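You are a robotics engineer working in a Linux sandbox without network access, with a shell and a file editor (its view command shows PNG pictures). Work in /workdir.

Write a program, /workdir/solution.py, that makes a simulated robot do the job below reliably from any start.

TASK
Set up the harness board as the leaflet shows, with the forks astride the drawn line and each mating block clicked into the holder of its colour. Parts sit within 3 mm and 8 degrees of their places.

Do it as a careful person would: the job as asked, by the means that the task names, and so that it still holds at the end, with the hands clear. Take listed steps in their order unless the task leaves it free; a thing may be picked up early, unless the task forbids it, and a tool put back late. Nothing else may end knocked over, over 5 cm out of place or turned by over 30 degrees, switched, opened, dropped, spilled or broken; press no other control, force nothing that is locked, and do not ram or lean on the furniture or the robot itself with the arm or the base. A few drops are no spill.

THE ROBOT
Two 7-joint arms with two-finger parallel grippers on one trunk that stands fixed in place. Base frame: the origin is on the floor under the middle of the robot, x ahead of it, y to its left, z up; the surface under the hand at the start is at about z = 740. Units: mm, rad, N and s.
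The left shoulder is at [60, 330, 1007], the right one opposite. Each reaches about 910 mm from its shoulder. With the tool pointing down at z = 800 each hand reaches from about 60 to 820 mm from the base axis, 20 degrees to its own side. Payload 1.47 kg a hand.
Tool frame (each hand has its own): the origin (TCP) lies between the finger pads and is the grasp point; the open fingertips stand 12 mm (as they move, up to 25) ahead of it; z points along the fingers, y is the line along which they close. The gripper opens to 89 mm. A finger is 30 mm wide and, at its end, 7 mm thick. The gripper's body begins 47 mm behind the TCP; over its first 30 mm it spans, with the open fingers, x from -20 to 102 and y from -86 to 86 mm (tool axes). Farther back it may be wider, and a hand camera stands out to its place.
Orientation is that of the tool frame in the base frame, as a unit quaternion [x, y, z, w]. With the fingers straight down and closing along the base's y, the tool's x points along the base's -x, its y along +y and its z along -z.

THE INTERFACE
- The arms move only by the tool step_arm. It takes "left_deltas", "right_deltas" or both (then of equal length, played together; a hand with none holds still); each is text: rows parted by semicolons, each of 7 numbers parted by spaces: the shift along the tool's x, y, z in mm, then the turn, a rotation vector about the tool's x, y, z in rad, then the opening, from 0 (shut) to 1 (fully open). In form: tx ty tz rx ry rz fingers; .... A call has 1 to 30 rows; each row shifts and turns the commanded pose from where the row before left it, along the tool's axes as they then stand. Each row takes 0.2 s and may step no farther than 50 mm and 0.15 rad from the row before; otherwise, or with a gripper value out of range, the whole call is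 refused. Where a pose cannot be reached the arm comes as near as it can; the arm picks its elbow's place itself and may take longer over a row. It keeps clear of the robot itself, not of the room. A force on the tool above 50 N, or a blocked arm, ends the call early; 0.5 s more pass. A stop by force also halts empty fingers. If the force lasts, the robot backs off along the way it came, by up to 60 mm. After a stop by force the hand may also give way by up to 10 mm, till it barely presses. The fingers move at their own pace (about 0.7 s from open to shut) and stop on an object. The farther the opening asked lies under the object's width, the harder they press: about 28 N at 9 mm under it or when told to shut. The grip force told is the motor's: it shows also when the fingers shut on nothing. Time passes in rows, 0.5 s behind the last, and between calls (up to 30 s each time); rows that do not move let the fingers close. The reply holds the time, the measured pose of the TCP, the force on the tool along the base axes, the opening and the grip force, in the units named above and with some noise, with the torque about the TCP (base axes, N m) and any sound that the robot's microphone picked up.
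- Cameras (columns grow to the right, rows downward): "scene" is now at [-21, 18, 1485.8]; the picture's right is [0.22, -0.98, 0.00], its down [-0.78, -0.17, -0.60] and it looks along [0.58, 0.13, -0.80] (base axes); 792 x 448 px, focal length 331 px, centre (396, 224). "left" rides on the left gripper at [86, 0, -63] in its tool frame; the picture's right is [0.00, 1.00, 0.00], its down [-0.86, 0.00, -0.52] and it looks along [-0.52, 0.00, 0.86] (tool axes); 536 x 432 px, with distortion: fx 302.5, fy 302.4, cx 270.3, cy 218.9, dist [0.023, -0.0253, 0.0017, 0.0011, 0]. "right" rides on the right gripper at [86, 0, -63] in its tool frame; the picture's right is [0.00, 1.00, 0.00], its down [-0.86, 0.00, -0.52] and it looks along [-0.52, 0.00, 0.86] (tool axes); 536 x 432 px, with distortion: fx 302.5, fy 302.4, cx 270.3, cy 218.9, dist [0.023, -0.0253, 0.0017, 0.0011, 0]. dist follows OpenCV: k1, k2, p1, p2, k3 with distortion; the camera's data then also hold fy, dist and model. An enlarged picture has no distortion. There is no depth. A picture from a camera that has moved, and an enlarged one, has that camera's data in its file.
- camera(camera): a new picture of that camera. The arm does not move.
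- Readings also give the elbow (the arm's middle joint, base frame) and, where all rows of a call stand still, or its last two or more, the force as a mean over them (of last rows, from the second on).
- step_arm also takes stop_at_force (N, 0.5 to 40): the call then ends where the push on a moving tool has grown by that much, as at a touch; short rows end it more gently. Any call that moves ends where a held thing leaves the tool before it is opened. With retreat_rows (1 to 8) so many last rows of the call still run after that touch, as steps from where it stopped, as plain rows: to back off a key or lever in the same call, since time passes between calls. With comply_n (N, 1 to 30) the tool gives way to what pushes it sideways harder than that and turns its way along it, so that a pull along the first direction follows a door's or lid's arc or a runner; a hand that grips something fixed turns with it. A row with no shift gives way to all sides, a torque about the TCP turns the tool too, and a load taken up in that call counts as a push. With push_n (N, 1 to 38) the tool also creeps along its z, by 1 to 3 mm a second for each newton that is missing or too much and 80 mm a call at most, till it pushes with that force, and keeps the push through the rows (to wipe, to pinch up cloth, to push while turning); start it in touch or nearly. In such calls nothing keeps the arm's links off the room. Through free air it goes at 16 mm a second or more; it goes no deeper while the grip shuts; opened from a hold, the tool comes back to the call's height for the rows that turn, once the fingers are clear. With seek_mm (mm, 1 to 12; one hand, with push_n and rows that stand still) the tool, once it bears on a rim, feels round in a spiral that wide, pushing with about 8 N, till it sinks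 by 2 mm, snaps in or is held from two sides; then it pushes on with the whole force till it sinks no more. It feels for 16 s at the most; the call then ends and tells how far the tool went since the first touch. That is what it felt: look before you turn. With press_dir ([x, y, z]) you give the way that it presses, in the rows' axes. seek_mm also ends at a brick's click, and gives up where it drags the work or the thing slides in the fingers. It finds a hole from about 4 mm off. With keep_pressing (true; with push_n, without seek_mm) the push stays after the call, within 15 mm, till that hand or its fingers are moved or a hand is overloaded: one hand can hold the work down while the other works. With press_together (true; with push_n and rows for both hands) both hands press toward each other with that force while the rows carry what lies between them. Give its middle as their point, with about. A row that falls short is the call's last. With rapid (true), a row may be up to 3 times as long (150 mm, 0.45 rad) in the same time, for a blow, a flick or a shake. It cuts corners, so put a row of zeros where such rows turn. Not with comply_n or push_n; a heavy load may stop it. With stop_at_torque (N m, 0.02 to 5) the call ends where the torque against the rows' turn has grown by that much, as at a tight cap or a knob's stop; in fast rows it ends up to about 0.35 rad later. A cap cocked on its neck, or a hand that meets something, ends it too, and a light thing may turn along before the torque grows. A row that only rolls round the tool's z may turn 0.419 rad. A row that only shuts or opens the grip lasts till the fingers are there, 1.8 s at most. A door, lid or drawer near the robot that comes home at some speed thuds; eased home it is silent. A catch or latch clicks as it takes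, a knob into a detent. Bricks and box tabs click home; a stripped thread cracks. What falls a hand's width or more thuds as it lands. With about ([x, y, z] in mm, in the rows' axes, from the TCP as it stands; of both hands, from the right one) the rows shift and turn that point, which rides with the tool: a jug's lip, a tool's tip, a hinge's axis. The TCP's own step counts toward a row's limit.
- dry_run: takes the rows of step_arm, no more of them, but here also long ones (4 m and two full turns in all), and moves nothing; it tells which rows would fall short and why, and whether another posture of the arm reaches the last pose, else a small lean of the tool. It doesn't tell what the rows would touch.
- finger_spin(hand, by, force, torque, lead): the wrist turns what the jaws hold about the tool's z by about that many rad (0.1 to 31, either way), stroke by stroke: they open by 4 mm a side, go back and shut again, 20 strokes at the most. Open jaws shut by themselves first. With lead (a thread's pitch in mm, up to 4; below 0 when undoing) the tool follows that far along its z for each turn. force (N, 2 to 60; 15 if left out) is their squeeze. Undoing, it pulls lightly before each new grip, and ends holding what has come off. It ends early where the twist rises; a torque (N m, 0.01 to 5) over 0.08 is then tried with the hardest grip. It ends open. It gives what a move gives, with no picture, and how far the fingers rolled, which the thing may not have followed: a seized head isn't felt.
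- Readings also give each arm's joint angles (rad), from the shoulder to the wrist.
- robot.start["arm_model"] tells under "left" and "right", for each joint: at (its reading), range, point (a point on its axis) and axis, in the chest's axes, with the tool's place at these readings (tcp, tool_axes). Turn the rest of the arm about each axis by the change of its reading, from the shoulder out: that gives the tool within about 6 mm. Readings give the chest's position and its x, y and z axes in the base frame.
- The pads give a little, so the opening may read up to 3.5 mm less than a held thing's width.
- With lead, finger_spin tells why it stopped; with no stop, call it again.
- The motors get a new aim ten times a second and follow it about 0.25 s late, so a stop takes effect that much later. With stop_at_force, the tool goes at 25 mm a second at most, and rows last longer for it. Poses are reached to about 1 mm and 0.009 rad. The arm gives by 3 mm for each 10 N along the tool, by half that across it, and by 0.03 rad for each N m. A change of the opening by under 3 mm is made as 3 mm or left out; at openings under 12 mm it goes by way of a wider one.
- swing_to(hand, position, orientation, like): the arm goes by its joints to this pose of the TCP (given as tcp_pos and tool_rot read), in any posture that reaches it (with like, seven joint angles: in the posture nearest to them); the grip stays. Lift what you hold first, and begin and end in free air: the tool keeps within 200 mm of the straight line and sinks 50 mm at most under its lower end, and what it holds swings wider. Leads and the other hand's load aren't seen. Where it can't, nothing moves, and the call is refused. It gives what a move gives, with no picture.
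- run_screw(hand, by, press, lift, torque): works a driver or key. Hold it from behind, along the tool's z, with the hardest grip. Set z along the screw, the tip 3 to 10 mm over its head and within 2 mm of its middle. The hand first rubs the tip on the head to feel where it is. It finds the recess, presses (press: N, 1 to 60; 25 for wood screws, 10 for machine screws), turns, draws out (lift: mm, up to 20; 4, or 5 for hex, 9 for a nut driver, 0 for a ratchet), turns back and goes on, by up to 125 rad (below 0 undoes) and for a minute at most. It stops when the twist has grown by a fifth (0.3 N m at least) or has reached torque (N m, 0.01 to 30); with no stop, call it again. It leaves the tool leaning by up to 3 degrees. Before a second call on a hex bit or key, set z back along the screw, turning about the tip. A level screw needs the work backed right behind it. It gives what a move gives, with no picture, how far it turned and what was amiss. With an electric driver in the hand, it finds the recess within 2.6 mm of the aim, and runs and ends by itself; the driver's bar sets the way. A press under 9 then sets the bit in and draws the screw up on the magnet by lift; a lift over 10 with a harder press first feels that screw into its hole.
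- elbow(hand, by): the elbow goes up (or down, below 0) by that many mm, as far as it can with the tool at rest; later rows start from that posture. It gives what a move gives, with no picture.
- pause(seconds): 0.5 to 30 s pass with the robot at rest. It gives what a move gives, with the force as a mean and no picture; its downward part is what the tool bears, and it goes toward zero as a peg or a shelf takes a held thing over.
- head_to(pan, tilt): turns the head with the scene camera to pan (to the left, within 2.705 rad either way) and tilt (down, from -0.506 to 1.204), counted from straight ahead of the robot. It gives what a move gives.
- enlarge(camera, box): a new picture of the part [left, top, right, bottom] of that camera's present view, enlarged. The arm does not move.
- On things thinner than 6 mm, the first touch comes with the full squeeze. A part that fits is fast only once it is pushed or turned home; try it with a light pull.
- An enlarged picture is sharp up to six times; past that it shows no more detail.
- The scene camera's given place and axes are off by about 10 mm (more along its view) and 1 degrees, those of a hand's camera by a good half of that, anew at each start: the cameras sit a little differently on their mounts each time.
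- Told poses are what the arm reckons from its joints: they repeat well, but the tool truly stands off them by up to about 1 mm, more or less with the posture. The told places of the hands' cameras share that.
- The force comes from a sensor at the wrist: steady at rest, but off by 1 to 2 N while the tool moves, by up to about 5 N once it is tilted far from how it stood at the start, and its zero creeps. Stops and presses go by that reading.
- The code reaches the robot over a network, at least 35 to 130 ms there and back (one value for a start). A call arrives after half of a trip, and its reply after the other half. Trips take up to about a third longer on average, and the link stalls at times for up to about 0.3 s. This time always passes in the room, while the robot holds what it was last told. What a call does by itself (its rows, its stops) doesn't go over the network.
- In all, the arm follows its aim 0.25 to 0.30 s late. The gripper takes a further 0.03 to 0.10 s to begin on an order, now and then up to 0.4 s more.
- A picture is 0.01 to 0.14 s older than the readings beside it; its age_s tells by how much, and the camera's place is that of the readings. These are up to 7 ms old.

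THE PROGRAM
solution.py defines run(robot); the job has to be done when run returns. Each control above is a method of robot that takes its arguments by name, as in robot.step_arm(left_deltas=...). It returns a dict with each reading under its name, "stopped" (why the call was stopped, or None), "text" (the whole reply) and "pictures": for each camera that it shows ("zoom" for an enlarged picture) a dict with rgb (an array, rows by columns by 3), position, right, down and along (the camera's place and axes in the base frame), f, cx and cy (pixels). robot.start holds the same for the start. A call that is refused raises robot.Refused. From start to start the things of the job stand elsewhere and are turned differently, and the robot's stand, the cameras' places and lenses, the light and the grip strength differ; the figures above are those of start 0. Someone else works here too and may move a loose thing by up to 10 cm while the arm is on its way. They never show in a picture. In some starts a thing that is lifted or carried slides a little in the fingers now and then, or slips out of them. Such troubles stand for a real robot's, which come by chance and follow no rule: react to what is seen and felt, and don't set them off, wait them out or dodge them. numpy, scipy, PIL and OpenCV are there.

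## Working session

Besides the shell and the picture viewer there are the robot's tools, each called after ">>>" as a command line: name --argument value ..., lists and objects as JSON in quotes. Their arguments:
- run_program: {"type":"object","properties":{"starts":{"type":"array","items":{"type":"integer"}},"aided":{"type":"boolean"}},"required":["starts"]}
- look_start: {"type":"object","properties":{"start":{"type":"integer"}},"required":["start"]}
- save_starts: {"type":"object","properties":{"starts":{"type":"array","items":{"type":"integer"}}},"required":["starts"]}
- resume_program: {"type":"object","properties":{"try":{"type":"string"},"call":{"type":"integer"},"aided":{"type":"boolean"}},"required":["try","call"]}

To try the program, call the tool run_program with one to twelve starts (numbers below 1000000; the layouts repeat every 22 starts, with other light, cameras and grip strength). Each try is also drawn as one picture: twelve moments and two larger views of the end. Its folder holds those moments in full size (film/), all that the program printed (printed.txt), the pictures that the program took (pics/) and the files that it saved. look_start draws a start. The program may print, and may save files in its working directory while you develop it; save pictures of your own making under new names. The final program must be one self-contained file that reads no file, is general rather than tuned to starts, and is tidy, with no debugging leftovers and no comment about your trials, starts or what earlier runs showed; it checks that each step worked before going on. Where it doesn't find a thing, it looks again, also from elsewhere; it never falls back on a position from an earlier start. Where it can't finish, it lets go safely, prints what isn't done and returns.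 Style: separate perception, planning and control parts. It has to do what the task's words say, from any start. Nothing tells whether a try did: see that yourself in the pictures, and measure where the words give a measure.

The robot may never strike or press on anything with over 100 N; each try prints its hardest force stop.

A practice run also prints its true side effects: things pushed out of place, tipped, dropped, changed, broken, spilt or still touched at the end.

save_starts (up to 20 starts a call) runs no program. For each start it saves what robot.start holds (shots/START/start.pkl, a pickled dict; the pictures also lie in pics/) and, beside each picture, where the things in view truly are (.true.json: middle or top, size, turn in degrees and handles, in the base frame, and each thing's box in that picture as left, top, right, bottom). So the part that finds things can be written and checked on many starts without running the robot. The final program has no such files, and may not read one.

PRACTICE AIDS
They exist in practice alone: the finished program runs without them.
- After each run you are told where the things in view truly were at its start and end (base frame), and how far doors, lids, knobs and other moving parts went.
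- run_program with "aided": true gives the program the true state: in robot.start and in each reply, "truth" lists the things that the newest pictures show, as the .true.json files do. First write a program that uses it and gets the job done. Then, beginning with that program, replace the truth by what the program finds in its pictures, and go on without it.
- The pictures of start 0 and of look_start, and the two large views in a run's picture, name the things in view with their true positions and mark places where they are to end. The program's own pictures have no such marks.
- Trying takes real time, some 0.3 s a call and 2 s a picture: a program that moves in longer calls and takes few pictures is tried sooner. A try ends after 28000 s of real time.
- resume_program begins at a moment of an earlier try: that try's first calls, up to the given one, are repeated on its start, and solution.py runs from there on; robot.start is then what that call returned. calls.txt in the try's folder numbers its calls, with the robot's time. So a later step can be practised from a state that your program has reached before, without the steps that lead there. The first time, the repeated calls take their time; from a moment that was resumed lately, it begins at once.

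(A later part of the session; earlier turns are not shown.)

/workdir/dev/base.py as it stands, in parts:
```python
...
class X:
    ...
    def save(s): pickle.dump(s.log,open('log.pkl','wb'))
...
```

```bash
cd /workdir && for s in 231 232 233 240; do echo "== $s"; awk '{printf "%s:%s ", $1, substr($4,1,5)} END{print ""}' runs/037_start$s/calls.txt; ls runs/037_start$s/pics | grep png | tr '\n' ' '; echo; done
```

```text
== 231
1:swing 2:swing 3:swing 4:swing 5:head_ 6:camer 7:enlar 8:enlar 9:swing 10:camer 11:swing 12:camer 13:swing 14:camer 15:swing 16:swing 17:camer 18:swing 19:swing 20:camer 21:swing 22:camer 23:swing 24:camer 25:swing 26:camer 27:swing 28:camer 29:swing 30:camer 31:swing 32:camer 33:swing 34:swing 35:swing 36:camer 37:swing 38:camer 39:swing 40:camer 41:swing 42:swing 43:camer 44:swing 45:swing 46:camer 47:swing 48:camer 49:swing 50:camer 51:swing 52:camer 53:swing 54:camer 55:swing 56:camer 57:swing 58:camer 59:swing 60:swing 61:step_ 62:swing 63:swing 64:camer 65:enlar 66:step_ 67:step_ 68:step_ 69:step_ 70:step_ 71:step_ 72:enlar 73:swing 74:swing 75:camer 76:enlar 77:step_ 78:enlar 79:step_ 80:step_ 81:step_ 82:step_ 83:enlar 84:step_ 85:swing 86:swing 87:camer 88:enlar 89:step_ 90:step_ 91:step_ 92:step_ 93:step_ 94:step_ 95:enlar 96:swing 97:swing 98:camer 99:enlar 100:step_ 101:enlar 102:step_ 103:step_ 104:step_ 105:step_ 106:enlar 107:step_ 108:swing 109:swing 110:camer 111:enlar 112:step_ 113:step_ 114:step_ 115:step_ 116:step_ 117:step_ 118:enlar 119:swing 120:swing 121:camer 122:enlar 123:step_ 124:enlar 125:step_ 126:step_ 127:step_ 128:step_ 129:step_ 130:enlar 131:step_ 132:swing 133:camer 134:enlar 135:step_ 136:step_ 137:step_ 138:step_ 139:step_ 140:step_ 141:enlar 142:swing 143:swing 144:camer 145:enlar 146:step_ 147:enlar 148:step_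 149:step_ 150:step_ 151:step_ 152:enlar 153:step_ 154:swing 155:swing 156:camer 157:enlar 158:step_ 159:step_ 160:step_ 161:step_ 162:step_ 163:step_ 164:enlar 165:swing 166:camer 167:enlar 168:step_ 169:enlar 170:step_ 171:step_ 172:step_ 173:step_ 174:enlar 175:swing 176:swing 177:swing 178:step_ 179:swing 180:swing 181:swing 182:camer 183:enlar 184:step_ 185:step_ 186:step_ 187:step_ 188:step_ 189:step_ 190:enlar 191:swing 192:camer 193:enlar 194:step_ 195:enlar 196:step_ 197:step_ 198:step_ 199:step_ 200:enlar 201:step_ 202:swing 203:swing 204:camer 205:enlar 206:step_ 207:step_ 208:step_ 209:step_ 210:step_ 211:step_ 212:enlar 213:swing 214:swing 215:camer 216:enlar 217:step_ 218:enlar 219:step_ 220:step_ 221:step_ 222:step_ 223:enlar 224:swing 225:swing 226:step_ 227:swing 228:swing 229:swing 230:camer 231:enlar 232:step_ 233:step_ 234:step_ 235:step_ 236:step_ 237:step_ 238:enlar 239:swing 240:swing 241:camer 242:enlar 243:step_ 244:enlar 245:step_ 246:step_ 247:step_ 248:step_ 249:step_ 250:step_ 251:enlar 252:step_ 253:swing 254:swing 255:swing 256:camer 257:enlar 258:step_ 259:step_ 260:step_ 261:step_ 262:step_ 263:step_ 264:enlar 265:swing 266:swing 267:swing 268:camer 269:enlar 270:step_ 271:step_ 272:step_ 273:step_ 274:step_ 275:step_ 276:swing 277:camer 278:enlar 279:step_ 280:step_ 281:step_ 282:step_ 283:step_ 284:step_ 285:enlar 286:swing 287:camer 288:enlar 289:step_ 290:enlar 291:step_ 292:step_ 293:step_ 294:step_ 295:enlar 296:swing 297:swing 298:swing 299:step_ 300:swing 301:swing 302:camer 303:enlar 304:step_ 305:step_ 306:step_ 307:step_ 308:step_ 309:step_ 310:enlar 311:swing 312:camer 313:enlar 314:step_ 315:enlar 316:step_ 317:step_ 318:step_ 319:step_ 320:enlar 321:step_ 322:swing 323:swing 324:camer 325:enlar 326:step_ 327:step_ 328:step_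 329:step_ 330:step_ 331:step_ 332:enlar 333:swing 334:swing 335:camer 336:enlar 337:step_ 338:enlar 339:step_ 340:step_ 341:step_ 342:step_ 343:enlar 344:step_ 345:swing 346:swing 347:camer 348:enlar 349:step_ 350:step_ 351:step_ 352:step_ 353:step_ 354:step_ 355:enlar 356:swing 357:swing 358:camer 359:enlar 360:step_ 361:enlar 362:step_ 363:step_ 364:step_ 365:step_ 366:enlar 367:swing 368:swing 369:step_ 370:swing 371:swing 372:swing 373:swing 374:camer 375:enlar 376:step_ 377:step_ 378:step_ 379:step_ 380:step_ 381:step_ 382:enlar 383:swing 384:swing 385:swing 386:camer 387:enlar 388:step_ 389:step_ 390:step_ 391:step_ 392:step_ 393:swing 394:swing 395:step_ 396:swing 397:swing 398:swing 399:camer 400:enlar 401:step_ 402:step_ 403:step_ 404:step_ 405:step_ 406:step_ 407:enlar 408:swing 409:camer 410:enlar 411:step_ 412:enlar 413:step_ 414:step_ 415:step_ 416:step_ 417:step_ 418:step_ 419:swing 420:camer 421:enlar 422:step_ 423:step_ 424:step_ 425:step_ 426:step_ 427:step_ 428:enlar 429:swing 430:swing 431:step_ 432:swing 433:swing 434:head_ 435:camer 436:enlar 437:enlar 438:swing 439:camer 440:swing 441:camer 442:swing 443:camer 444:swing 445:swing 446:camer 447:swing 448:swing 449:camer 450:swing 451:swing 452:camer 453:swing 454:camer 455:swing 456:camer 457:swing 458:camer 459:swing 460:swing 461:camer 462:swing 463:camer 464:swing 465:swing 466:swing 467:camer 468:swing 469:camer 470:swing 471:camer 472:swing 473:swing 474:camer 475:swing 476:swing 477:camer 478:swing 479:swing 480:camer 481:swing 482:camer 483:swing 484:camer 485:swing 486:camer 487:swing 488:swing 489:camer 490:swing 491:camer 492:swing 493:swing 494:step_ 495:swing 496:swing 497:camer 498:enlar 499:step_ 500:step_ 501:step_ 502:step_ 503:step_ 504:step_ 505:enlar 506:swing 507:swing 508:camer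 509:enlar 510:step_ 511:enlar 512:step_ 513:step_ 514:step_ 515:step_ 516:step_ 517:step_ 518:swing 519:swing 520:camer 521:enlar 522:step_ 523:step_ 524:step_ 525:step_ 526:step_ 527:step_ 528:enlar 529:swing 530:camer 531:enlar 532:step_ 533:step_ 534:step_ 535:step_ 536:step_ 537:step_ 538:swing 539:camer 540:enlar 541:step_ 542:step_ 543:step_ 544:step_ 545:step_ 546:step_ 547:enlar 548:swing 549:swing 550:camer 551:enlar 552:step_ 553:enlar 554:step_ 555:step_ 556:step_ 557:step_ 558:step_ 559:swing 560:swing 561:swing 562:swing 563:camer 564:swing 565:swing 566:camer 567:swing 568:camer 569:swing 570:camer 571:swing 572:swing 573:swing 
000_left.png 000_right.png 000_scene.png 008_scene.png 009_zoom.png 010_zoom.png 012_left.png 014_left.png 017_left.png 021_left.png 025_left.png 028_left.png 030_left.png 033_left.png 035_left.png 038_left.png 040_left.png 045_right.png 048_right.png 050_right.png 054_right.png 058_right.png 061_right.png 063_right.png 066_right.png 068_right.png 070_right.png 073_right.png 081_left.png 082_zoom.png 091_zoom.png 095_left.png 096_zoom.png 098_zoom.png 104_zoom.png 109_left.png 110_zoom.png 118_zoom.png 122_left.png 123_zoom.png 125_zoom.png 131_zoom.png 136_left.png 137_zoom.png 145_zoom.png 148_left.png 149_zoom.png 152_zoom.png 159_zoom.png 162_left.png 163_zoom.png 171_zoom.png 174_left.png 175_zoom.png 178_zoom.png 183_zoom.png 188_left.png 189_zoom.png 196_zoom.png 198_left.png 199_zoom.png 202_zoom.png 207_zoom.png 216_right.png 217_zoom.png 224_zoom.png 227_right.png 228_zoom.png 230_zoom.png 235_zoom.png 240_right.png 241_zoom.png 248_zoom.png 251_right.png 252_zoom.png 254_zoom.png 260_zoom.png 267_left.png 268_zoom.png 276_zoom.png 279_left.png 280_zoom.png 282_zoom.png 290_zoom.png 295_left.png 296_zoom.png 303_zoom.png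 308_left.png 309_zoom.png 317_left.png 318_zoom.png 325_zoom.png 328_left.png 329_zoom.png 331_zoom.png 336_zoom.png 343_right.png 344_zoom.png 352_zoom.png 354_right.png 355_zoom.png 357_zoom.png 362_zoom.png 367_right.png 368_zoom.png 375_zoom.png 378_right.png 379_zoom.png 381_zoom.png 387_zoom.png 391_right.png 392_zoom.png 399_zoom.png 402_right.png 403_zoom.png 405_zoom.png 411_zoom.png 419_left.png 420_zoom.png 428_zoom.png 432_left.png 433_zoom.png 445_right.png 446_zoom.png 454_zoom.png 456_right.png 457_zoom.png 459_zoom.png 467_right.png 468_zoom.png 476_zoom.png 483_scene.png 484_zoom.png 485_zoom.png 487_left.png 489_left.png 491_left.png 494_left.png 497_left.png 500_left.png 502_left.png 504_left.png 506_left.png 509_left.png 511_left.png 516_right.png 518_right.png 520_right.png 523_right.png 526_right.png 529_right.png 531_right.png 533_right.png 535_right.png 538_right.png 540_right.png 547_right.png 548_zoom.png 555_zoom.png 558_right.png 559_zoom.png 561_zoom.png 571_right.png 572_zoom.png 579_zoom.png 581_right.png 582_zoom.png 590_right.png 591_zoom.png 598_zoom.png 601_right.png 602_zoom.png 605_zoom.png 615_right.png 618_right.png 620_right.png 622_right.png 
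== 232
1:swing 2:swing 3:swing 4:swing 5:head_ 6:camer 7:enlar 8:enlar 9:swing 10:camer 11:swing 12:camer 13:swing 14:camer 15:swing 16:swing 17:swing 18:swing 19:camer 20:swing 21:camer 22:swing 23:swing 24:camer 25:swing 26:camer 27:swing 28:camer 29:swing 30:camer 31:swing 32:camer 33:swing 34:swing 35:swing 36:camer 37:swing 38:swing 39:swing 40:camer 41:swing 42:camer 43:swing 44:camer 45:swing 46:swing 47:camer 48:swing 49:camer 50:swing 51:swing 52:camer 53:swing 54:camer 55:swing 56:camer 57:swing 58:camer 59:swing 60:camer 61:swing 62:camer 63:swing 64:swing 65:step_ 66:swing 67:swing 68:camer 69:enlar 70:step_ 71:step_ 72:step_ 73:step_ 74:step_ 75:step_ 76:enlar 77:swing 78:camer 79:enlar 80:step_ 81:enlar 82:step_ 83:step_ 84:step_ 85:step_ 86:enlar 87:step_ 88:swing 89:swing 90:camer 91:enlar 92:step_ 93:step_ 94:step_ 95:step_ 96:step_ 97:step_ 98:enlar 99:swing 100:camer 101:enlar 102:step_ 103:enlar 104:step_ 105:step_ 106:step_ 107:step_ 108:enlar 109:step_ 110:swing 111:swing 112:camer 113:enlar 114:step_ 115:step_ 116:step_ 117:step_ 118:step_ 119:step_ 120:enlar 121:swing 122:camer 123:enlar 124:step_ 125:enlar 126:step_ 127:step_ 128:step_ 129:step_ 130:enlar 131:step_ 132:swing 133:camer 134:enlar 135:step_ 136:step_ 137:step_ 138:step_ 139:step_ 140:step_ 141:enlar 142:swing 143:camer 144:enlar 145:step_ 146:enlar 147:step_ 148:step_ 149:step_ 150:step_ 151:enlar 152:swing 153:swing 154:step_ 155:swing 156:swing 157:swing 158:camer 159:enlar 160:step_ 161:step_ 162:step_ 163:step_ 164:step_ 165:step_ 166:enlar 167:swing 168:camer 169:enlar 170:step_ 171:enlar 172:step_ 173:step_ 174:step_ 175:step_ 176:enlar 177:swing 178:swing 179:swing 180:step_ 181:swing 182:swing 183:camer 184:enlar 185:step_ 186:step_ 187:step_ 188:step_ 189:step_ 190:step_ 191:enlar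 192:swing 193:camer 194:enlar 195:step_ 196:enlar 197:step_ 198:step_ 199:step_ 200:step_ 201:enlar 202:step_ 203:swing 204:camer 205:enlar 206:step_ 207:step_ 208:step_ 209:step_ 210:step_ 211:step_ 212:enlar 213:swing 214:camer 215:enlar 216:step_ 217:enlar 218:step_ 219:step_ 220:step_ 221:step_ 222:enlar 223:step_ 224:swing 225:camer 226:enlar 227:step_ 228:step_ 229:step_ 230:step_ 231:step_ 232:step_ 233:enlar 234:swing 235:swing 236:camer 237:enlar 238:step_ 239:enlar 240:step_ 241:step_ 242:step_ 243:step_ 244:enlar 245:step_ 246:swing 247:camer 248:enlar 249:step_ 250:step_ 251:step_ 252:step_ 253:step_ 254:step_ 255:enlar 256:swing 257:camer 258:enlar 259:step_ 260:enlar 261:step_ 262:step_ 263:step_ 264:step_ 265:enlar 266:swing 267:swing 268:step_ 269:swing 270:swing 271:camer 272:enlar 273:step_ 274:step_ 275:step_ 276:step_ 277:step_ 278:step_ 279:enlar 280:swing 281:swing 282:camer 283:enlar 284:step_ 285:enlar 286:step_ 287:step_ 288:step_ 289:step_ 290:enlar 291:step_ 292:swing 293:camer 294:enlar 295:step_ 296:step_ 297:step_ 298:step_ 299:step_ 300:step_ 301:enlar 302:swing 303:camer 304:enlar 305:step_ 306:enlar 307:step_ 308:step_ 309:step_ 310:step_ 311:enlar 312:step_ 313:swing 314:camer 315:enlar 316:step_ 317:step_ 318:step_ 319:step_ 320:step_ 321:step_ 322:enlar 323:swing 324:camer 325:enlar 326:step_ 327:enlar 328:step_ 329:step_ 330:step_ 331:step_ 332:enlar 333:step_ 334:swing 335:camer 336:enlar 337:step_ 338:step_ 339:step_ 340:step_ 341:step_ 342:step_ 343:enlar 344:swing 345:swing 346:camer 347:enlar 348:step_ 349:step_ 350:step_ 351:step_ 352:step_ 353:step_ 354:swing 355:camer 356:enlar 357:step_ 358:step_ 359:step_ 360:step_ 361:step_ 362:step_ 363:enlar 364:swing 365:swing 366:camer 367:enlar 368:step_ 369:enlar 370:step_ 371:step_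 372:step_ 373:step_ 374:step_ 375:step_ 376:swing 377:camer 378:enlar 379:step_ 380:step_ 381:step_ 382:step_ 383:step_ 384:step_ 385:enlar 386:swing 387:swing 388:step_ 389:swing 390:swing 391:swing 392:head_ 393:camer 394:enlar 395:enlar 396:swing 397:camer 398:swing 399:camer 400:swing 401:camer 402:swing 403:swing 404:camer 405:swing 406:swing 407:camer 408:swing 409:camer 410:swing 411:camer 412:swing 413:camer 414:swing 415:camer 416:swing 417:swing 418:camer 419:swing 420:camer 421:swing 422:swing 423:swing 424:camer 425:swing 426:camer 427:swing 428:camer 429:swing 430:swing 431:camer 432:swing 433:camer 434:swing 435:swing 436:camer 437:swing 438:camer 439:swing 440:camer 441:swing 442:camer 443:swing 444:swing 445:camer 446:swing 447:camer 448:swing 449:swing 450:step_ 451:swing 452:swing 453:camer 454:enlar 455:step_ 456:step_ 457:step_ 458:step_ 459:step_ 460:step_ 461:enlar 462:swing 463:camer 464:enlar 465:step_ 466:enlar 467:step_ 468:step_ 469:step_ 470:step_ 471:step_ 472:step_ 473:swing 474:swing 475:camer 476:enlar 477:step_ 478:step_ 479:step_ 480:step_ 481:step_ 482:step_ 483:enlar 484:swing 485:swing 486:swing 487:camer 488:enlar 489:step_ 490:enlar 491:step_ 492:step_ 493:step_ 494:step_ 495:step_ 496:swing 497:swing 498:swing 499:swing 500:swing 501:camer 502:swing 503:camer 504:swing 505:swing 506:camer 507:swing 508:camer 509:swing 510:swing 511:swing 
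000_left.png 000_right.png 000_scene.png 008_scene.png 009_zoom.png 010_zoom.png 012_left.png 014_left.png 017_left.png 023_left.png 025_left.png 029_left.png 032_left.png 034_left.png 036_left.png 039_left.png 043_left.png 048_right.png 051_right.png 053_right.png 057_right.png 060_right.png 064_right.png 066_right.png 068_right.png 071_right.png 073_right.png 075_right.png 083_left.png 084_zoom.png 092_zoom.png 095_left.png 096_zoom.png 098_zoom.png 104_zoom.png 109_left.png 110_zoom.png 118_zoom.png 121_left.png 122_zoom.png 124_zoom.png 130_zoom.png 135_left.png 136_zoom.png 144_zoom.png 146_left.png 147_zoom.png 150_zoom.png 155_zoom.png 159_left.png 160_zoom.png 167_zoom.png 170_left.png 171_zoom.png 173_zoom.png 179_zoom.png 187_right.png 188_zoom.png 195_zoom.png 197_right.png 198_zoom.png 201_zoom.png 206_zoom.png 214_left.png 215_zoom.png 222_zoom.png 224_left.png 225_zoom.png 228_zoom.png 233_zoom.png 236_left.png 237_zoom.png 245_zoom.png 247_left.png 248_zoom.png 250_zoom.png 255_zoom.png 259_left.png 260_zoom.png 267_zoom.png 270_left.png 271_zoom.png 273_zoom.png 279_zoom.png 282_left.png 283_zoom.png 290_zoom.png 293_left.png 294_zoom.png 296_zoom.png 301_zoom.png 307_right.png 308_zoom.png 316_zoom.png 319_right.png 320_zoom.png 322_zoom.png 328_zoom.png 331_right.png 332_zoom.png 339_zoom.png 341_right.png 342_zoom.png 344_zoom.png 350_zoom.png 353_right.png 354_zoom.png 361_zoom.png 363_right.png 364_zoom.png 366_zoom.png 372_zoom.png 375_right.png 376_zoom.png 383_zoom.png 386_right.png 387_zoom.png 396_right.png 397_zoom.png 404_zoom.png 407_right.png 408_zoom.png 410_zoom.png 419_right.png 420_zoom.png 427_zoom.png 436_scene.png 437_zoom.png 438_zoom.png 440_left.png 442_left.png 444_left.png 447_left.png 450_left.png 452_left.png 454_left.png 456_left.png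 458_left.png 461_left.png 463_left.png 468_right.png 470_right.png 472_right.png 475_right.png 477_right.png 480_right.png 482_right.png 484_right.png 486_right.png 489_right.png 492_right.png 498_left.png 499_zoom.png 506_zoom.png 508_left.png 509_zoom.png 511_zoom.png 521_left.png 522_zoom.png 529_zoom.png 533_left.png 534_zoom.png 536_zoom.png 548_left.png 550_left.png 553_left.png 555_left.png 
< truncated lines 7-8 >
... 299:swing 300:swing 301:step_ 302:swing 303:swing 304:camer 305:enlar 306:step_ 307:step_ 308:step_ 309:step_ 310:step_ 311:step_ 312:enlar 313:swing 314:camer 315:enlar 316:step_ 317:enlar 318:step_ 319:step_ 320:step_ 321:step_ 322:step_ 323:step_ 324:enlar 325:step_ 326:swing 327:camer 328:enlar 329:step_ 330:step_ 331:step_ 332:step_ 333:step_ 334:step_ 335:enlar 336:swing 337:swing 338:camer 339:enlar 340:step_ 341:enlar 342:step_ 343:step_ 344:step_ 345:step_ 346:step_ 347:enlar 348:step_ 349:step_ 350:step_ 351:step_ 352:enlar 353:swing 354:swing 355:swing 356:step_ 357:swing 358:swing 359:swing 360:camer 361:enlar 362:step_ 363:step_ 364:step_ 365:step_ 366:step_ 367:step_ 368:enlar 369:swing 370:camer 371:enlar 372:step_ 373:enlar 374:step_ 375:step_ 376:step_ 377:step_ 378:step_ 379:step_ 380:enlar 381:swing 382:swing 383:swing 384:step_ 385:swing 386:swing 387:camer 388:enlar 389:step_ 390:step_ 391:step_ 392:step_ 393:step_ 394:step_ 395:enlar 396:swing 397:swing 398:camer 399:enlar 400:step_ 401:step_ 402:step_ 403:step_ 404:step_ 405:step_ 406:swing 407:camer 408:enlar 409:step_ 410:step_ 411:step_ 412:step_ 413:step_ 414:step_ 415:enlar 416:swing 417:swing 418:camer 419:enlar 420:step_ 421:step_ 422:step_ 423:step_ 424:step_ 425:step_ 426:swing 427:swing 428:camer 429:enlar 430:step_ 431:step_ 432:step_ 433:step_ 434:step_ 435:step_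 436:enlar 437:swing 438:camer 439:enlar 440:step_ 441:enlar 442:step_ 443:step_ 444:step_ 445:step_ 446:step_ 447:step_ 448:swing 449:swing 450:swing 451:step_ 452:swing 453:swing 454:swing 455:camer 456:enlar 457:step_ 458:step_ 459:step_ 460:step_ 461:step_ 462:step_ 463:enlar 464:swing 465:swing 466:camer 467:enlar 468:step_ 469:enlar 470:step_ 471:step_ 472:step_ 473:step_ 474:step_ 475:swing 476:swing 477:step_ 478:swing 479:swing 480:camer 481:enlar 482:step_ 483:step_ 484:step_ 485:step_ 486:step_ 487:step_ 488:enlar 489:swing 490:swing 491:camer 492:enlar 493:step_ 494:step_ 495:step_ 496:step_ 497:step_ 498:step_ 499:swing 500:camer 501:enlar 502:step_ 503:step_ 504:step_ 505:step_ 506:step_ 507:step_ 508:step_ 509:step_ 510:swing 511:swing 512:head_ 513:camer 514:enlar 515:enlar 516:swing 517:camer 518:swing 519:camer 520:swing 521:camer 522:swing 523:swing 524:camer 525:swing 526:swing 527:camer 528:swing 529:swing 530:camer 531:swing 532:camer 533:swing 534:camer 535:swing 536:camer 537:swing 538:swing 539:camer 540:swing 541:swing 542:swing 543:camer 544:swing 545:swing 546:swing 547:camer 548:swing 549:camer 550:swing 551:camer 552:swing 553:swing 554:camer 555:swing 556:swing 557:camer 558:swing 559:swing 560:camer 561:swing 562:camer 563:swing 564:camer 565:swing 566:camer 567:swing 568:swing 569:camer 570:swing 571:camer 572:swing 573:swing 574:step_ 575:swing 576:swing 577:camer 578:enlar 579:step_ 580:step_ 581:step_ 582:step_ 583:step_ 584:step_ 585:enlar 586:swing 587:swing 588:step_ 589:swing 590:swing 591:head_ 592:camer 593:enlar 594:enlar 595:swing 596:camer 597:swing 598:camer 599:swing 600:camer 601:swing 602:swing 603:camer 604:swing 605:swing 606:camer 607:swing 608:swing 609:camer 610:swing 611:camer 612:swing 613:camer 614:swing 615:camer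 616:swing 617:swing 618:camer 619:swing 620:camer 621:swing 622:swing 623:swing 624:camer 625:swing 626:camer 627:swing 628:camer 629:swing 630:swing 631:camer 632:swing 633:swing 634:camer 635:swing 636:swing 637:camer 638:swing 639:camer 640:swing 641:camer 642:swing 643:camer 644:swing 645:camer 646:swing 647:camer 648:swing 649:swing 650:step_ 651:swing 652:swing 653:camer 654:enlar 655:step_ 656:step_ 657:step_ 658:step_ 659:step_ 660:step_ 661:enlar 662:swing 663:swing 664:camer 665:enlar 666:step_ 667:step_ 668:step_ 669:step_ 670:step_ 671:swing 672:swing 673:step_ 674:swing 675:swing 676:swing 677:camer 678:enlar 679:step_ 680:step_ 681:step_ 682:step_ 683:step_ 684:step_ 685:enlar 686:swing 687:swing 688:swing 689:camer 690:enlar 691:step_ 692:enlar 693:step_ 694:step_ 695:step_ 696:step_ 697:step_ 698:swing 699:swing 700:swing 701:swing 702:swing 703:camer 704:swing 705:swing 706:camer 707:swing 708:swing 709:camer 710:swing 711:camer 712:swing 713:swing 714:swing 
000_left.png 000_right.png 000_scene.png 008_scene.png 009_zoom.png 010_zoom.png 012_left.png 014_left.png 017_left.png 021_left.png 023_left.png 027_left.png 030_left.png 032_left.png 035_left.png 037_left.png 039_left.png 044_right.png 047_right.png 049_right.png 053_right.png 057_right.png 061_right.png 063_right.png 066_right.png 068_right.png 070_right.png 073_right.png 082_left.png 083_zoom.png 091_zoom.png 093_left.png 095_zoom.png 097_zoom.png 103_zoom.png 108_left.png 109_zoom.png 117_zoom.png 120_left.png 121_zoom.png 123_zoom.png 129_zoom.png 133_left.png 134_zoom.png 141_zoom.png 145_left.png 146_zoom.png 148_zoom.png 154_zoom.png 163_right.png 164_zoom.png 172_zoom.png 176_right.png 177_zoom.png 179_zoom.png 185_zoom.png 191_left.png 192_zoom.png 200_zoom.png 203_left.png 204_zoom.png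 207_zoom.png 212_zoom.png 221_right.png 222_zoom.png 229_zoom.png 232_right.png 233_zoom.png 235_zoom.png 240_zoom.png 243_right.png 244_zoom.png 252_zoom.png 254_right.png 255_zoom.png 257_zoom.png 262_zoom.png 270_left.png 271_zoom.png 278_zoom.png 282_left.png 283_zoom.png 285_zoom.png 290_zoom.png 294_left.png 295_zoom.png 303_zoom.png 306_left.png 307_zoom.png 316_left.png 317_zoom.png 325_zoom.png 329_left.png 330_zoom.png 332_zoom.png 338_zoom.png 345_right.png 346_zoom.png 353_zoom.png 355_right.png 356_zoom.png 359_zoom.png 366_zoom.png 369_right.png 370_zoom.png 377_zoom.png 381_right.png 382_zoom.png 384_zoom.png 390_zoom.png 395_zoom.png 404_left.png 405_zoom.png 412_zoom.png 414_left.png 415_zoom.png 417_zoom.png 425_zoom.png 432_right.png 433_zoom.png 440_zoom.png 444_right.png 445_zoom.png 453_right.png 454_zoom.png 461_zoom.png 464_right.png 465_zoom.png 475_right.png 476_zoom.png 483_zoom.png 485_right.png 486_zoom.png 488_zoom.png 503_left.png 504_zoom.png 511_zoom.png 514_left.png 515_zoom.png 517_zoom.png 529_right.png 530_zoom.png 537_zoom.png 540_right.png 541_zoom.png 550_right.png 551_zoom.png 563_scene.png 564_zoom.png 565_zoom.png 567_left.png 569_left.png 571_left.png 574_left.png 577_left.png 580_left.png 582_left.png 584_left.png 586_left.png 589_left.png 593_left.png 598_right.png 600_right.png 602_right.png 605_right.png 608_right.png 611_right.png 613_right.png 615_right.png 617_right.png 620_right.png 622_right.png 628_right.png 629_zoom.png 637_zoom.png 644_scene.png 645_zoom.png 646_zoom.png 648_left.png 650_left.png 652_left.png 655_left.png 658_left.png 661_left.png 663_left.png 665_left.png 667_left.png 670_left.png 672_left.png 676_right.png 678_right.png 680_right.png 684_right.png 687_right.png 690_right.png 692_right.png 694_right.png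 696_right.png 698_right.png 700_right.png 706_right.png 707_zoom.png 714_zoom.png 717_right.png 718_zoom.png 731_left.png 732_zoom.png 739_zoom.png 743_left.png 744_zoom.png 746_zoom.png 758_right.png 761_right.png 764_right.png 766_right.png 
== 240
1:swing 2:swing 3:swing 4:swing 5:swing 6:head_ 7:camer 8:enlar 9:enlar 10:swing 11:camer 12:swing 13:camer 14:swing 15:camer 16:swing 17:swing 18:swing 19:camer 20:swing 21:swing 22:camer 23:swing 24:swing 25:camer 26:swing 27:camer 28:swing 29:camer 30:swing 31:camer 32:swing 33:camer 34:swing 35:camer 36:swing 37:swing 38:swing 39:camer 40:swing 41:camer 42:swing 43:camer 44:swing 45:swing 46:swing 47:camer 48:swing 49:swing 50:camer 51:swing 52:swing 53:camer 54:swing 55:camer 56:swing 57:camer 58:swing 59:camer 60:swing 61:camer 62:swing 63:camer 64:swing 65:swing 66:step_ 67:swing 68:swing 69:camer 70:enlar 71:step_ 72:step_ 73:step_ 74:step_ 75:step_ 76:step_ 77:enlar 78:swing 79:swing 80:camer 81:enlar 82:step_ 83:enlar 84:step_ 85:step_ 86:step_ 87:step_ 88:enlar 89:step_ 90:swing 91:swing 92:camer 93:enlar 94:step_ 95:step_ 96:step_ 97:step_ 98:step_ 99:step_ 100:enlar 101:swing 102:camer 103:enlar 104:step_ 105:enlar 106:step_ 107:step_ 108:step_ 109:step_ 110:step_ 111:enlar 112:step_ 113:swing 114:camer 115:enlar 116:step_ 117:step_ 118:step_ 119:step_ 120:step_ 121:step_ 122:enlar 123:swing 124:camer 125:enlar 126:step_ 127:enlar 128:step_ 129:step_ 130:step_ 131:step_ 132:enlar 133:step_ 134:swing 135:camer 136:enlar 137:step_ 138:step_ 139:step_ 140:step_ 141:step_ 142:step_ 143:enlar 144:swing 145:camer 146:enlar 147:step_ 148:enlar 149:step_ 150:step_ 151:step_ 152:step_ 153:enlar 154:step_ 155:swing 156:camer 157:enlar 158:step_ 159:step_ 160:step_ 161:step_ 162:step_ 163:step_ 164:enlar 165:swing 166:camer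 167:enlar 168:step_ 169:enlar 170:step_ 171:step_ 172:step_ 173:step_ 174:enlar 175:swing 176:swing 177:swing 178:step_ 179:swing 180:swing 181:swing 182:camer 183:enlar 184:step_ 185:step_ 186:step_ 187:step_ 188:step_ 189:step_ 190:enlar 191:swing 192:camer 193:enlar 194:step_ 195:enlar 196:step_ 197:step_ 198:step_ 199:step_ 200:enlar 201:step_ 202:swing 203:camer 204:enlar 205:step_ 206:step_ 207:step_ 208:step_ 209:step_ 210:step_ 211:enlar 212:swing 213:camer 214:enlar 215:step_ 216:enlar 217:step_ 218:step_ 219:step_ 220:step_ 221:enlar 222:swing 223:swing 224:swing 225:step_ 226:swing 227:swing 228:camer 229:enlar 230:step_ 231:step_ 232:step_ 233:step_ 234:step_ 235:step_ 236:enlar 237:swing 238:swing 239:camer 240:enlar 241:step_ 242:enlar 243:step_ 244:step_ 245:step_ 246:step_ 247:enlar 248:step_ 249:swing 250:camer 251:enlar 252:step_ 253:step_ 254:step_ 255:step_ 256:step_ 257:step_ 258:enlar 259:swing 260:camer 261:enlar 262:step_ 263:enlar 264:step_ 265:step_ 266:step_ 267:step_ 268:step_ 269:enlar 270:swing 271:swing 272:step_ 273:swing 274:swing 275:camer 276:enlar 277:step_ 278:step_ 279:step_ 280:step_ 281:step_ 282:swing 283:swing 284:head_ 285:camer 286:enlar 287:enlar 288:swing 289:camer 290:swing 291:camer 292:swing 293:camer 294:swing 295:swing 296:swing 297:camer 298:swing 299:swing 300:camer 301:swing 302:camer 303:swing 304:camer 305:swing 306:camer 307:swing 308:camer 309:swing 310:camer 311:swing 312:camer 313:swing 314:swing 315:swing 316:camer 317:swing 318:camer 319:swing 320:camer 321:swing 322:swing 323:swing 324:camer 325:swing 326:camer 327:swing 328:swing 329:camer 330:swing 331:camer 332:swing 333:camer 334:swing 335:camer 336:swing 337:camer 338:swing 339:camer 340:swing 341:swing 342:step_ 343:swing 344:swing 345:camer 346:enlar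 347:step_ 348:step_ 349:step_ 350:step_ 351:step_ 352:step_ 353:enlar 354:swing 355:camer 356:enlar 357:step_ 358:enlar 359:step_ 360:step_ 361:step_ 362:step_ 363:enlar 364:swing 365:swing 366:swing 367:step_ 368:swing 369:swing 370:swing 371:camer 372:enlar 373:step_ 374:step_ 375:step_ 376:step_ 377:step_ 378:step_ 379:enlar 380:swing 381:camer 382:enlar 383:step_ 384:enlar 385:step_ 386:step_ 387:step_ 388:step_ 389:step_ 390:enlar 391:step_ 392:step_ 393:step_ 394:step_ 395:enlar 396:swing 397:swing 398:step_ 399:swing 400:swing 401:swing 402:camer 403:enlar 404:step_ 405:step_ 406:step_ 407:step_ 408:step_ 409:step_ 410:enlar 411:swing 412:camer 413:enlar 414:step_ 415:enlar 416:step_ 417:step_ 418:step_ 419:step_ 420:enlar 421:swing 422:swing 423:swing 424:step_ 425:swing 426:swing 427:swing 428:camer 429:enlar 430:step_ 431:step_ 432:step_ 433:step_ 434:step_ 435:step_ 436:enlar 437:swing 438:swing 439:camer 440:enlar 441:step_ 442:step_ 443:step_ 444:step_ 445:step_ 446:swing 447:swing 448:swing 449:step_ 450:swing 451:swing 452:swing 453:camer 454:enlar 455:step_ 456:step_ 457:step_ 458:step_ 459:step_ 460:step_ 461:enlar 462:swing 463:camer 464:enlar 465:step_ 466:enlar 467:step_ 468:step_ 469:step_ 470:step_ 471:step_ 472:step_ 473:swing 474:swing 475:camer 476:enlar 477:step_ 478:step_ 479:step_ 480:step_ 481:step_ 482:step_ 483:enlar 484:swing 485:swing 486:camer 487:enlar 488:step_ 489:step_ 490:step_ 491:step_ 492:step_ 493:swing 494:swing 495:swing 496:step_ 497:swing 498:swing 499:swing 500:camer 501:enlar 502:step_ 503:step_ 504:step_ 505:step_ 506:step_ 507:step_ 508:enlar 509:swing 510:camer 511:enlar 512:step_ 513:enlar 514:step_ 515:step_ 516:step_ 517:step_ 518:step_ 519:step_ 520:swing 521:swing 522:swing 523:camer 524:enlar 525:step_ 526:step_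 527:step_ 528:step_ 529:step_ 530:step_ 531:enlar 532:swing 533:swing 534:camer 535:enlar 536:step_ 537:enlar 538:step_ 539:step_ 540:step_ 541:step_ 542:step_ 543:swing 544:swing 545:swing 546:swing 547:swing 548:swing 549:camer 550:swing 551:swing 552:camer 553:swing 554:swing 555:camer 556:swing 557:camer 558:swing 559:swing 560:swing 
000_left.png 000_right.png 000_scene.png 009_scene.png 010_zoom.png 011_zoom.png 013_left.png 015_left.png 018_left.png 023_left.png 027_left.png 031_left.png 033_left.png 035_left.png 038_left.png 040_left.png 042_left.png 047_right.png 050_right.png 052_right.png 058_right.png 061_right.png 065_right.png 068_right.png 070_right.png 073_right.png 075_right.png 077_right.png 085_left.png 086_zoom.png 095_zoom.png 098_left.png 099_zoom.png 102_zoom.png 108_zoom.png 113_left.png 114_zoom.png 122_zoom.png 125_left.png 126_zoom.png 128_zoom.png 135_zoom.png 139_left.png 140_zoom.png 147_zoom.png 150_left.png 151_zoom.png 153_zoom.png 159_zoom.png 162_left.png 163_zoom.png 171_zoom.png 173_left.png 174_zoom.png 176_zoom.png 182_zoom.png 186_left.png 187_zoom.png 194_zoom.png 196_left.png 197_zoom.png 199_zoom.png 205_zoom.png 214_right.png 215_zoom.png 222_zoom.png 224_right.png 225_zoom.png 228_zoom.png 233_zoom.png 236_right.png 237_zoom.png 245_zoom.png 247_right.png 248_zoom.png 250_zoom.png 255_zoom.png 263_left.png 264_zoom.png 271_zoom.png 275_left.png 276_zoom.png 278_zoom.png 283_zoom.png 286_left.png 287_zoom.png 295_zoom.png 297_left.png 298_zoom.png 300_zoom.png 306_zoom.png 313_right.png 314_zoom.png 323_scene.png 324_zoom.png 325_zoom.png 327_left.png 329_left.png 331_left.png 335_left.png 338_left.png 340_left.png 343_left.png 345_left.png 347_left.png 349_left.png 351_left.png 355_right.png 357_right.png 359_right.png 364_right.png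 366_right.png 369_right.png 371_right.png 373_right.png 375_right.png 377_right.png 379_right.png 386_right.png 387_zoom.png 394_zoom.png 396_right.png 397_zoom.png 399_zoom.png 404_zoom.png 413_left.png 414_zoom.png 421_zoom.png 423_left.png 424_zoom.png 426_zoom.png 433_zoom.png 438_zoom.png 445_right.png 446_zoom.png 454_zoom.png 456_right.png 457_zoom.png 459_zoom.png 464_zoom.png 473_left.png 474_zoom.png 481_zoom.png 484_left.png 485_zoom.png 499_right.png 500_zoom.png 507_zoom.png 509_right.png 510_zoom.png 512_zoom.png 521_right.png 522_zoom.png 530_zoom.png 533_right.png 534_zoom.png 547_left.png 548_zoom.png 556_zoom.png 558_left.png 559_zoom.png 561_zoom.png 571_left.png 572_zoom.png 579_zoom.png 583_left.png 584_zoom.png 586_zoom.png 598_left.png 601_left.png 604_left.png 606_left.png 
```

```bash
cd /workdir && grep -n "stopped on its way\|stopped as it rose\|met something" -B14 -A4 solution.py | sed -n 1,150p
```

```text
2038-    def route_to(self, target, space, like=None):
2039-        goal = posture_for(self.side, target, space, like)
2040-        return None if goal is None else plan_route(self.side, self.joints, goal, self.cloud, space)
2041-
2042-    def travel(self, target, space, like=None):
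2043-        """Go to a tool pose around the obstacles."""
2044-        route = self.route_to(target, space, like)
2045-        if route is None and self.climb(space):
2046-            route = self.route_to(target, space, like)
2047-        if route is None:
2048-            raise Setback(f'the {self.side} arm has no free way')
2049-        hops = in_hops(self.side, route)
2050-        for joints in hops:
2051-            if self.swing(joints, target if joints is hops[-1] else None):
2052:                raise Setback(f'the {self.side} arm was stopped on its way')
2053-        distance, angle = apart(self.tool, target)
2054-        if distance > 8 or angle > 4:
2055-            raise Setback(f'the {self.side} arm fell short')
2056-
2057-    def climb(self, space):
2058-        """Go some way straight up, if there is room; tells whether that worked."""
2059-        higher = shift(z=min(90, CEILING - self.tool[2, 3])) @ self.tool
2060-        return (higher[2, 3] > self.tool[2, 3] + 10 and posture_for(self.side, higher, space, self.joints) is not None
2061-                and not self.move(higher, 5, stop_at_force=6))
2062-
2063-    def hover(self, tool, space):
2064-        """Go to the pose above a tool pose, in a posture from which the arm can reach down to it."""
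2065-        self.travel(hover_over(tool, self.cloud), space, posture_for(self.side, tool, space))
2066-
2067-    def approach(self, target):
2068-        """Go in a straight line through what should be free air."""
2069-        if self.move(target, 5, stop_at_force=6):
2070:            raise Setback(f'the {self.side} hand met something')
2071-
2072-    def feel_down(self, target, force):
2073-        """Go gently to a pose, or till the push reaches force; returns how far above it the tool ends.
2074-
--
2079-        short = self.tool[2, 3] - target[2, 3]
2080-        if short > 2 and not stopped:
2081-            self.move(shift(z=short) @ self.tool, 5)
2082-        return short
2083-
2084-    def wipe(self, way, force):
2085-        """Go along a level way while pressing straight down."""
2086-        rows = [np.zeros(6)] * 4 + self._rows_to(shift(*way) @ self.tool, 4)
2087-        self._play(rows, push_n=force, press_dir=(-self.tool[2, :3]).tolist())
2088-
2089-    def rise(self):
2090-        """Go straight up till the hand and its load clear all parts."""
2091-        height = CRUISE_Z - apply(self.tool, self.cloud)[:, 2].min()
2092-        if height > 2 and self.move(shift(z=height) @ self.tool, 15):
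2093:            raise Setback(f'the {self.side} hand was stopped as it rose')
2094-
2095-    def grips(self, grip):
2096-        """Whether the fingers stand as far apart as the faces of a grip."""
2097-        return grip.width - 4 < self.width < grip.span + 3
```

```bash
cd /workdir && echo 231; sed -n 426,434p runs/037_start231/calls.txt; echo 232; sed -n 383,392p runs/037_start232/calls.txt; echo 233; sed -n 499,512p runs/037_start233/calls.txt; echo; sed -n 583,591p runs/037_start233/calls.txt; echo 240; sed -n 272,285p runs/037_start240/calls.txt
python3 - <<'E'
from PIL import Image, ImageDraw
rows=[('231',['476_zoom','483_scene','484_zoom']),('232',['427_zoom','436_scene','437_zoom']),('233',['551_zoom','563_scene','564_zoom']),('233',['637_zoom','644_scene','645_zoom']),('240',['313_right','314_zoom','386_right'])]
W,H=520,330
im=Image.new('RGB',(W*3,H*len(rows)),'white')
d=ImageDraw.Draw(im)
for r,(s,ns) in enumerate(rows):
    for c,n in enumerate(ns):
        p=Image.open(f'runs/037_start{s}/pics/{n}.png').convert('RGB'); p.thumbnail((W,H)); im.paste(p,(c*W,r*H)); d.text((c*W+4,r*H+4),f'{s} {n}',fill='red')
im.save('dev/stops037.png')
E
```

```text
231
426 764.3 s step_arm
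427 766.4 s step_arm
428 766.5 s enlarge
429 769.7 s swing_to
430 772.0 s swing_to
431 773.1 s step_arm
432 774.8 s swing_to
433 776.3 s swing_to
434 777.5 s head_to
232
383 649.6 s step_arm
384 651.6 s step_arm
385 651.7 s enlarge
386 655.1 s swing_to
387 657.9 s swing_to
388 658.9 s step_arm
389 660.6 s swing_to
390 662.9 s swing_to
391 665.1 s swing_to
392 666.2 s head_to
233
499 870.9 s swing_to
500 870.9 s camera
501 871.0 s enlarge
502 872.3 s step_arm
503 873.1 s step_arm
504 876.8 s step_arm
505 877.6 s step_arm
506 878.6 s step_arm
507 880.0 s step_arm
508 881.0 s step_arm
509 882.0 s step_arm
510 885.2 s swing_to
511 888.2 s swing_to
512 889.3 s head_to

583 991.6 s step_arm
584 993.6 s step_arm
585 993.7 s enlarge
586 997.5 s swing_to
587 999.5 s swing_to
588 1000.6 s step_arm
589 1003.7 s swing_to
590 1006.6 s swing_to
591 1007.7 s head_to
240
272 467.8 s step_arm
273 469.6 s swing_to
274 472.1 s swing_to
275 472.1 s camera
276 472.2 s enlarge
277 474.3 s step_arm
278 475.1 s step_arm
279 478.3 s step_arm
280 479.6 s step_arm
281 481.2 s step_arm
282 483.8 s swing_to
283 485.4 s swing_to
284 486.5 s head_to
285 486.6 s camera
```

View /workdir/dev/stops037.png

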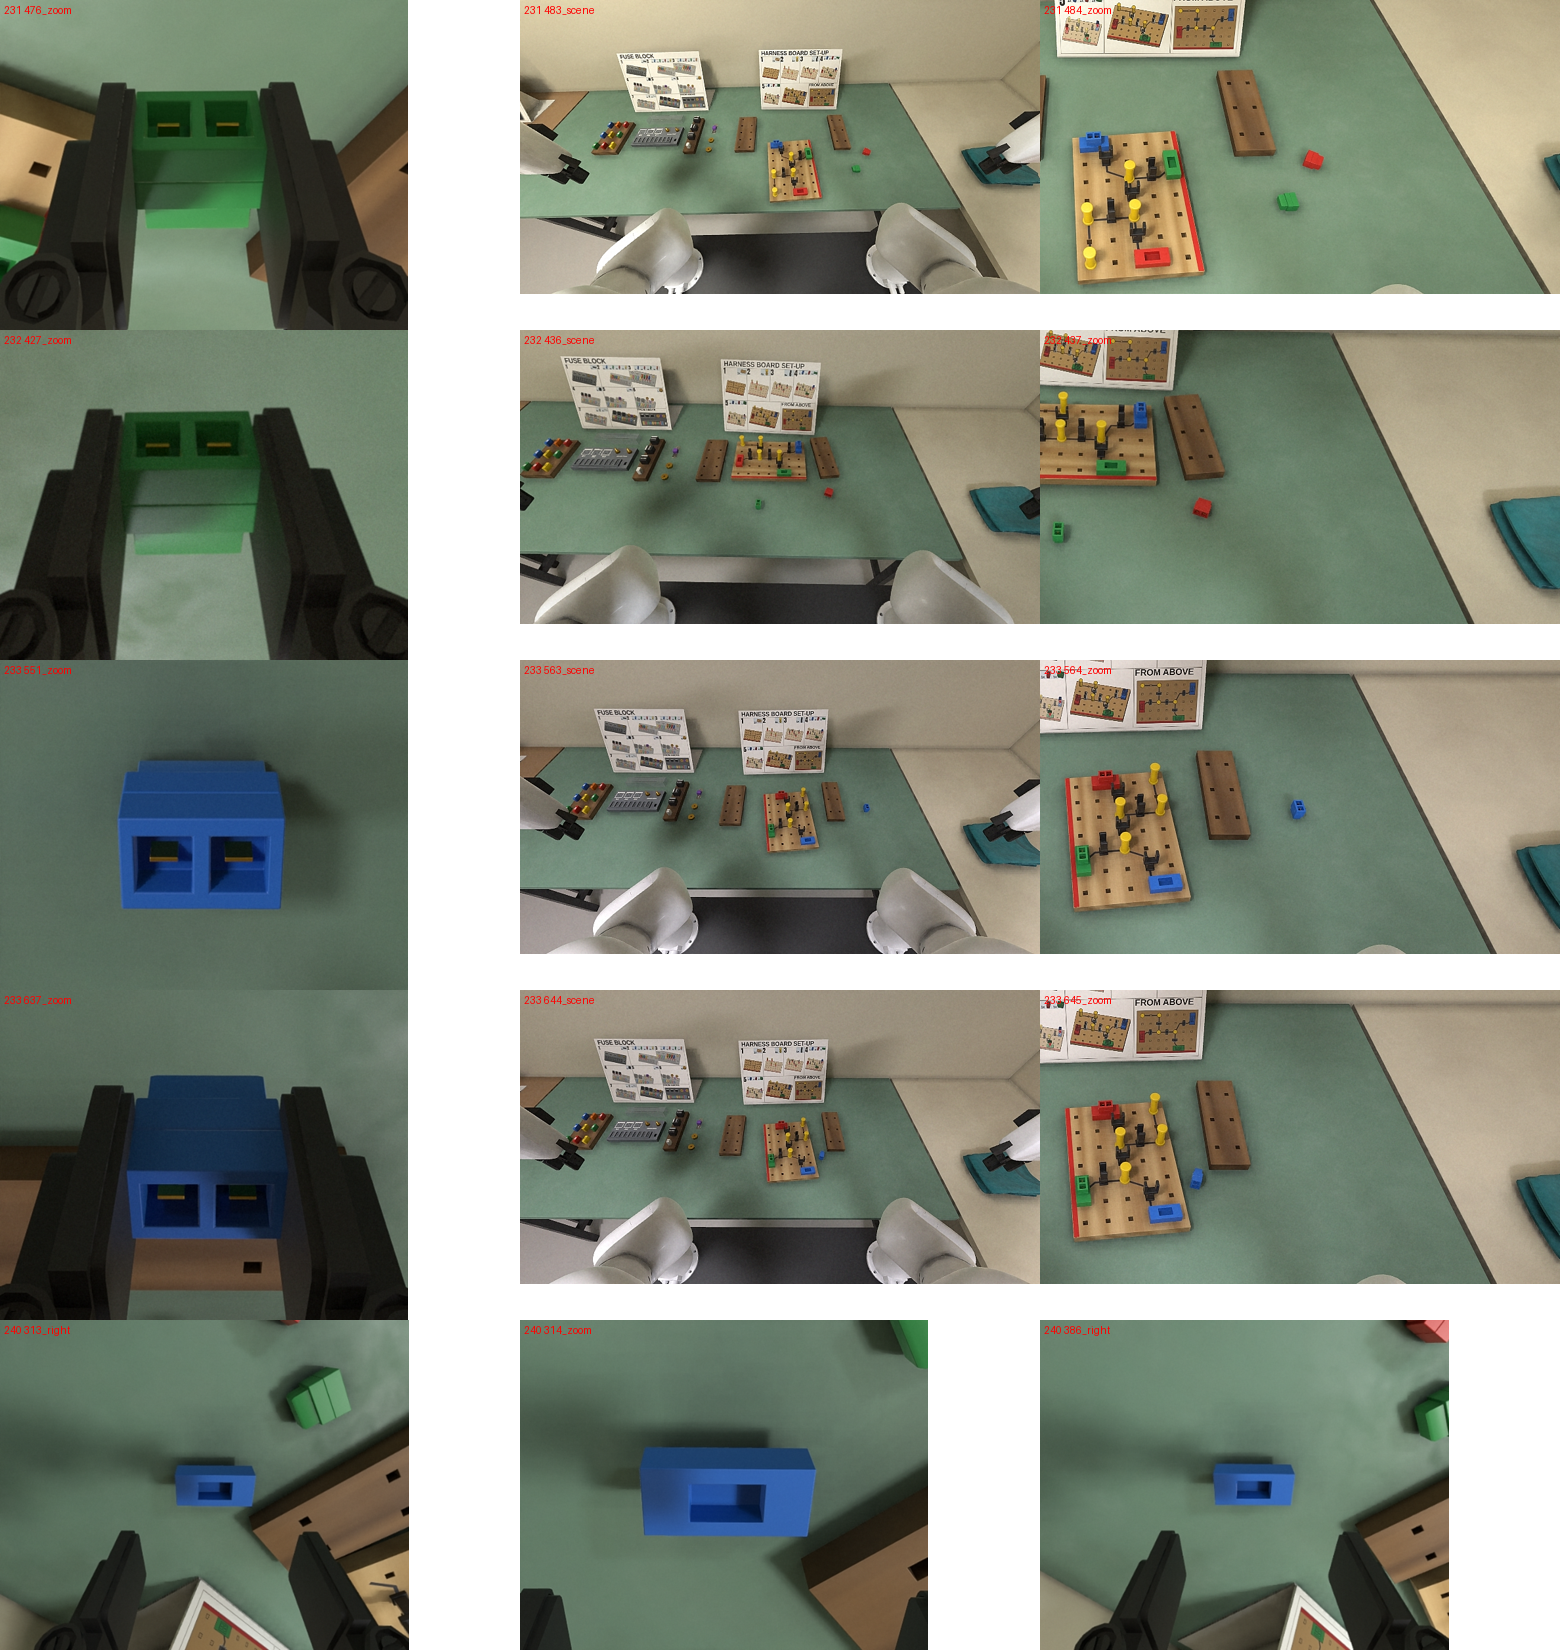

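```bash
cd /workdir && cat > solution.py <<'E'
def run(robot):
    print(robot.start["text"])
    print("stopped:", robot.start["stopped"])
E
```

```text
(no output)
```

>>> resume_program --try "037_start240" --call 279

```text
start 240: the program ran to its end; ended at 478 s after 0 calls; force stops 0; side effects: blue holder is still touched; picture: runs/038_start240/film.png
truly, at the start (base frame, mm): harness board middle [589.0, 28.0, 750.0], turned -94.0 degrees; wire fork middle [348.0, 200.0, 771.0], turned -151.0 degrees; wire fork middle [364.0, 276.0, 771.0], turned 172.0 degrees; wire fork middle [630.0, 399.0, 771.0], turned -23.0 degrees; wire fork middle [406.0, 331.0, 771.0], turned -132.0 degrees; wire fork middle [763.0, 303.0, 771.0], turned -123.0 degrees; corner post middle [762.0, 356.0, 770.0], turned 79.0 degrees; corner post middle [395.0, 46.0, 770.0], turned -162.0 degrees; corner post middle [421.0, 102.0, 770.0], turned 165.0 degrees; corner post middle [731.0, 261.0, 770.0], turned 97.0 degrees; green holder middle [397.0, -13.0, 755.0], turned 18.0 degrees; red holder middle [366.0, -95.0, 755.0], turned -109.0 degrees; blue holder middle [695.0, -281.0, 755.0], turned -38.0 degrees; green mating block middle [607.0, -286.0, 749.0], turned -96.0 degrees; red mating block middle [593.0, -352.0, 749.0], turned -156.0 degrees; blue mating block middle [388.0, -165.0, 749.0], turned 143.0 degrees
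truly, at the end (base frame, mm): harness board middle [589.0, 29.0, 750.0], turned -94.0 degrees; wire fork middle [624.0, -54.0, 777.0], turned 177.0 degrees; wire fork middle [589.0, 29.0, 777.0], turned 177.0 degrees; wire fork middle [631.0, 66.0, 777.0], turned -94.0 degrees; wire fork middle [546.0, -9.0, 777.0], turned 86.0 degrees; wire fork middle [594.0, 108.0, 777.0], turned 176.0 degrees; corner post middle [591.0, 68.0, 776.0], turned 88.0 degrees; corner post middle [676.0, 143.0, 776.0], turned 176.0 degrees; corner post middle [671.0, 63.0, 776.0], turned 85.0 degrees; corner post middle [586.0, -11.0, 776.0], turned 89.0 degrees; green holder middle [397.0, -13.0, 755.0], turned 18.0 degrees; red holder middle [366.0, -95.0, 755.0], turned -109.0 degrees; blue holder middle [737.0, -326.0, 755.0], turned -38.0 degrees; green mating block middle [607.0, -286.0, 749.0], turned -96.0 degrees; red mating block middle [593.0, -352.0, 749.0], turned -156.0 degrees; blue mating block middle [388.0, -165.0, 749.0], turned 143.0 degrees
clock: 478.3
left_tcp_pos: [230.8, 520.0, 1080.1]
left_tool_rot: [-0.002, 1.0, -0.001, 0.0]
left_wrist_force: [0.2, -0.4, 0.2]
left_wrist_torque: [0.05, 0.04, -0.01]
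left_width: 33.2
left_grip_force: 0.2
left_joint angles: [-0.812, -0.761, -0.019, 2.349, -0.01, 1.555, 2.32]
left_elbow: [-54.1, 211.9, 1254.9]
right_tcp_pos: [693.4, -285.2, 788.5]
right_tool_rot: [-0.436, 0.9, -0.004, 0.005]
right_wrist_force: [-0.9, 0.1, 2.9]
right_wrist_torque: [-0.12, -0.14, -0.01]
right_width: 70.4
right_grip_force: 0.3
right_joint angles: [0.093, 0.756, -0.028, 1.48, 0.019, 0.895, 2.299]
right_elbow: [298.1, -309.0, 1184.0]
right joints allow a turn about the tool's z of: [1.047, -5.934]
chest position: [-0.1, -0.2, 1006.9]
chest axes: [[1.0, 0.0, 0.0001], [0.0, 1.0, 0.0], [-0.0001, 0.0, 1.0]]
head pan, tilt: [0.0, 0.92]
stopped: None
```

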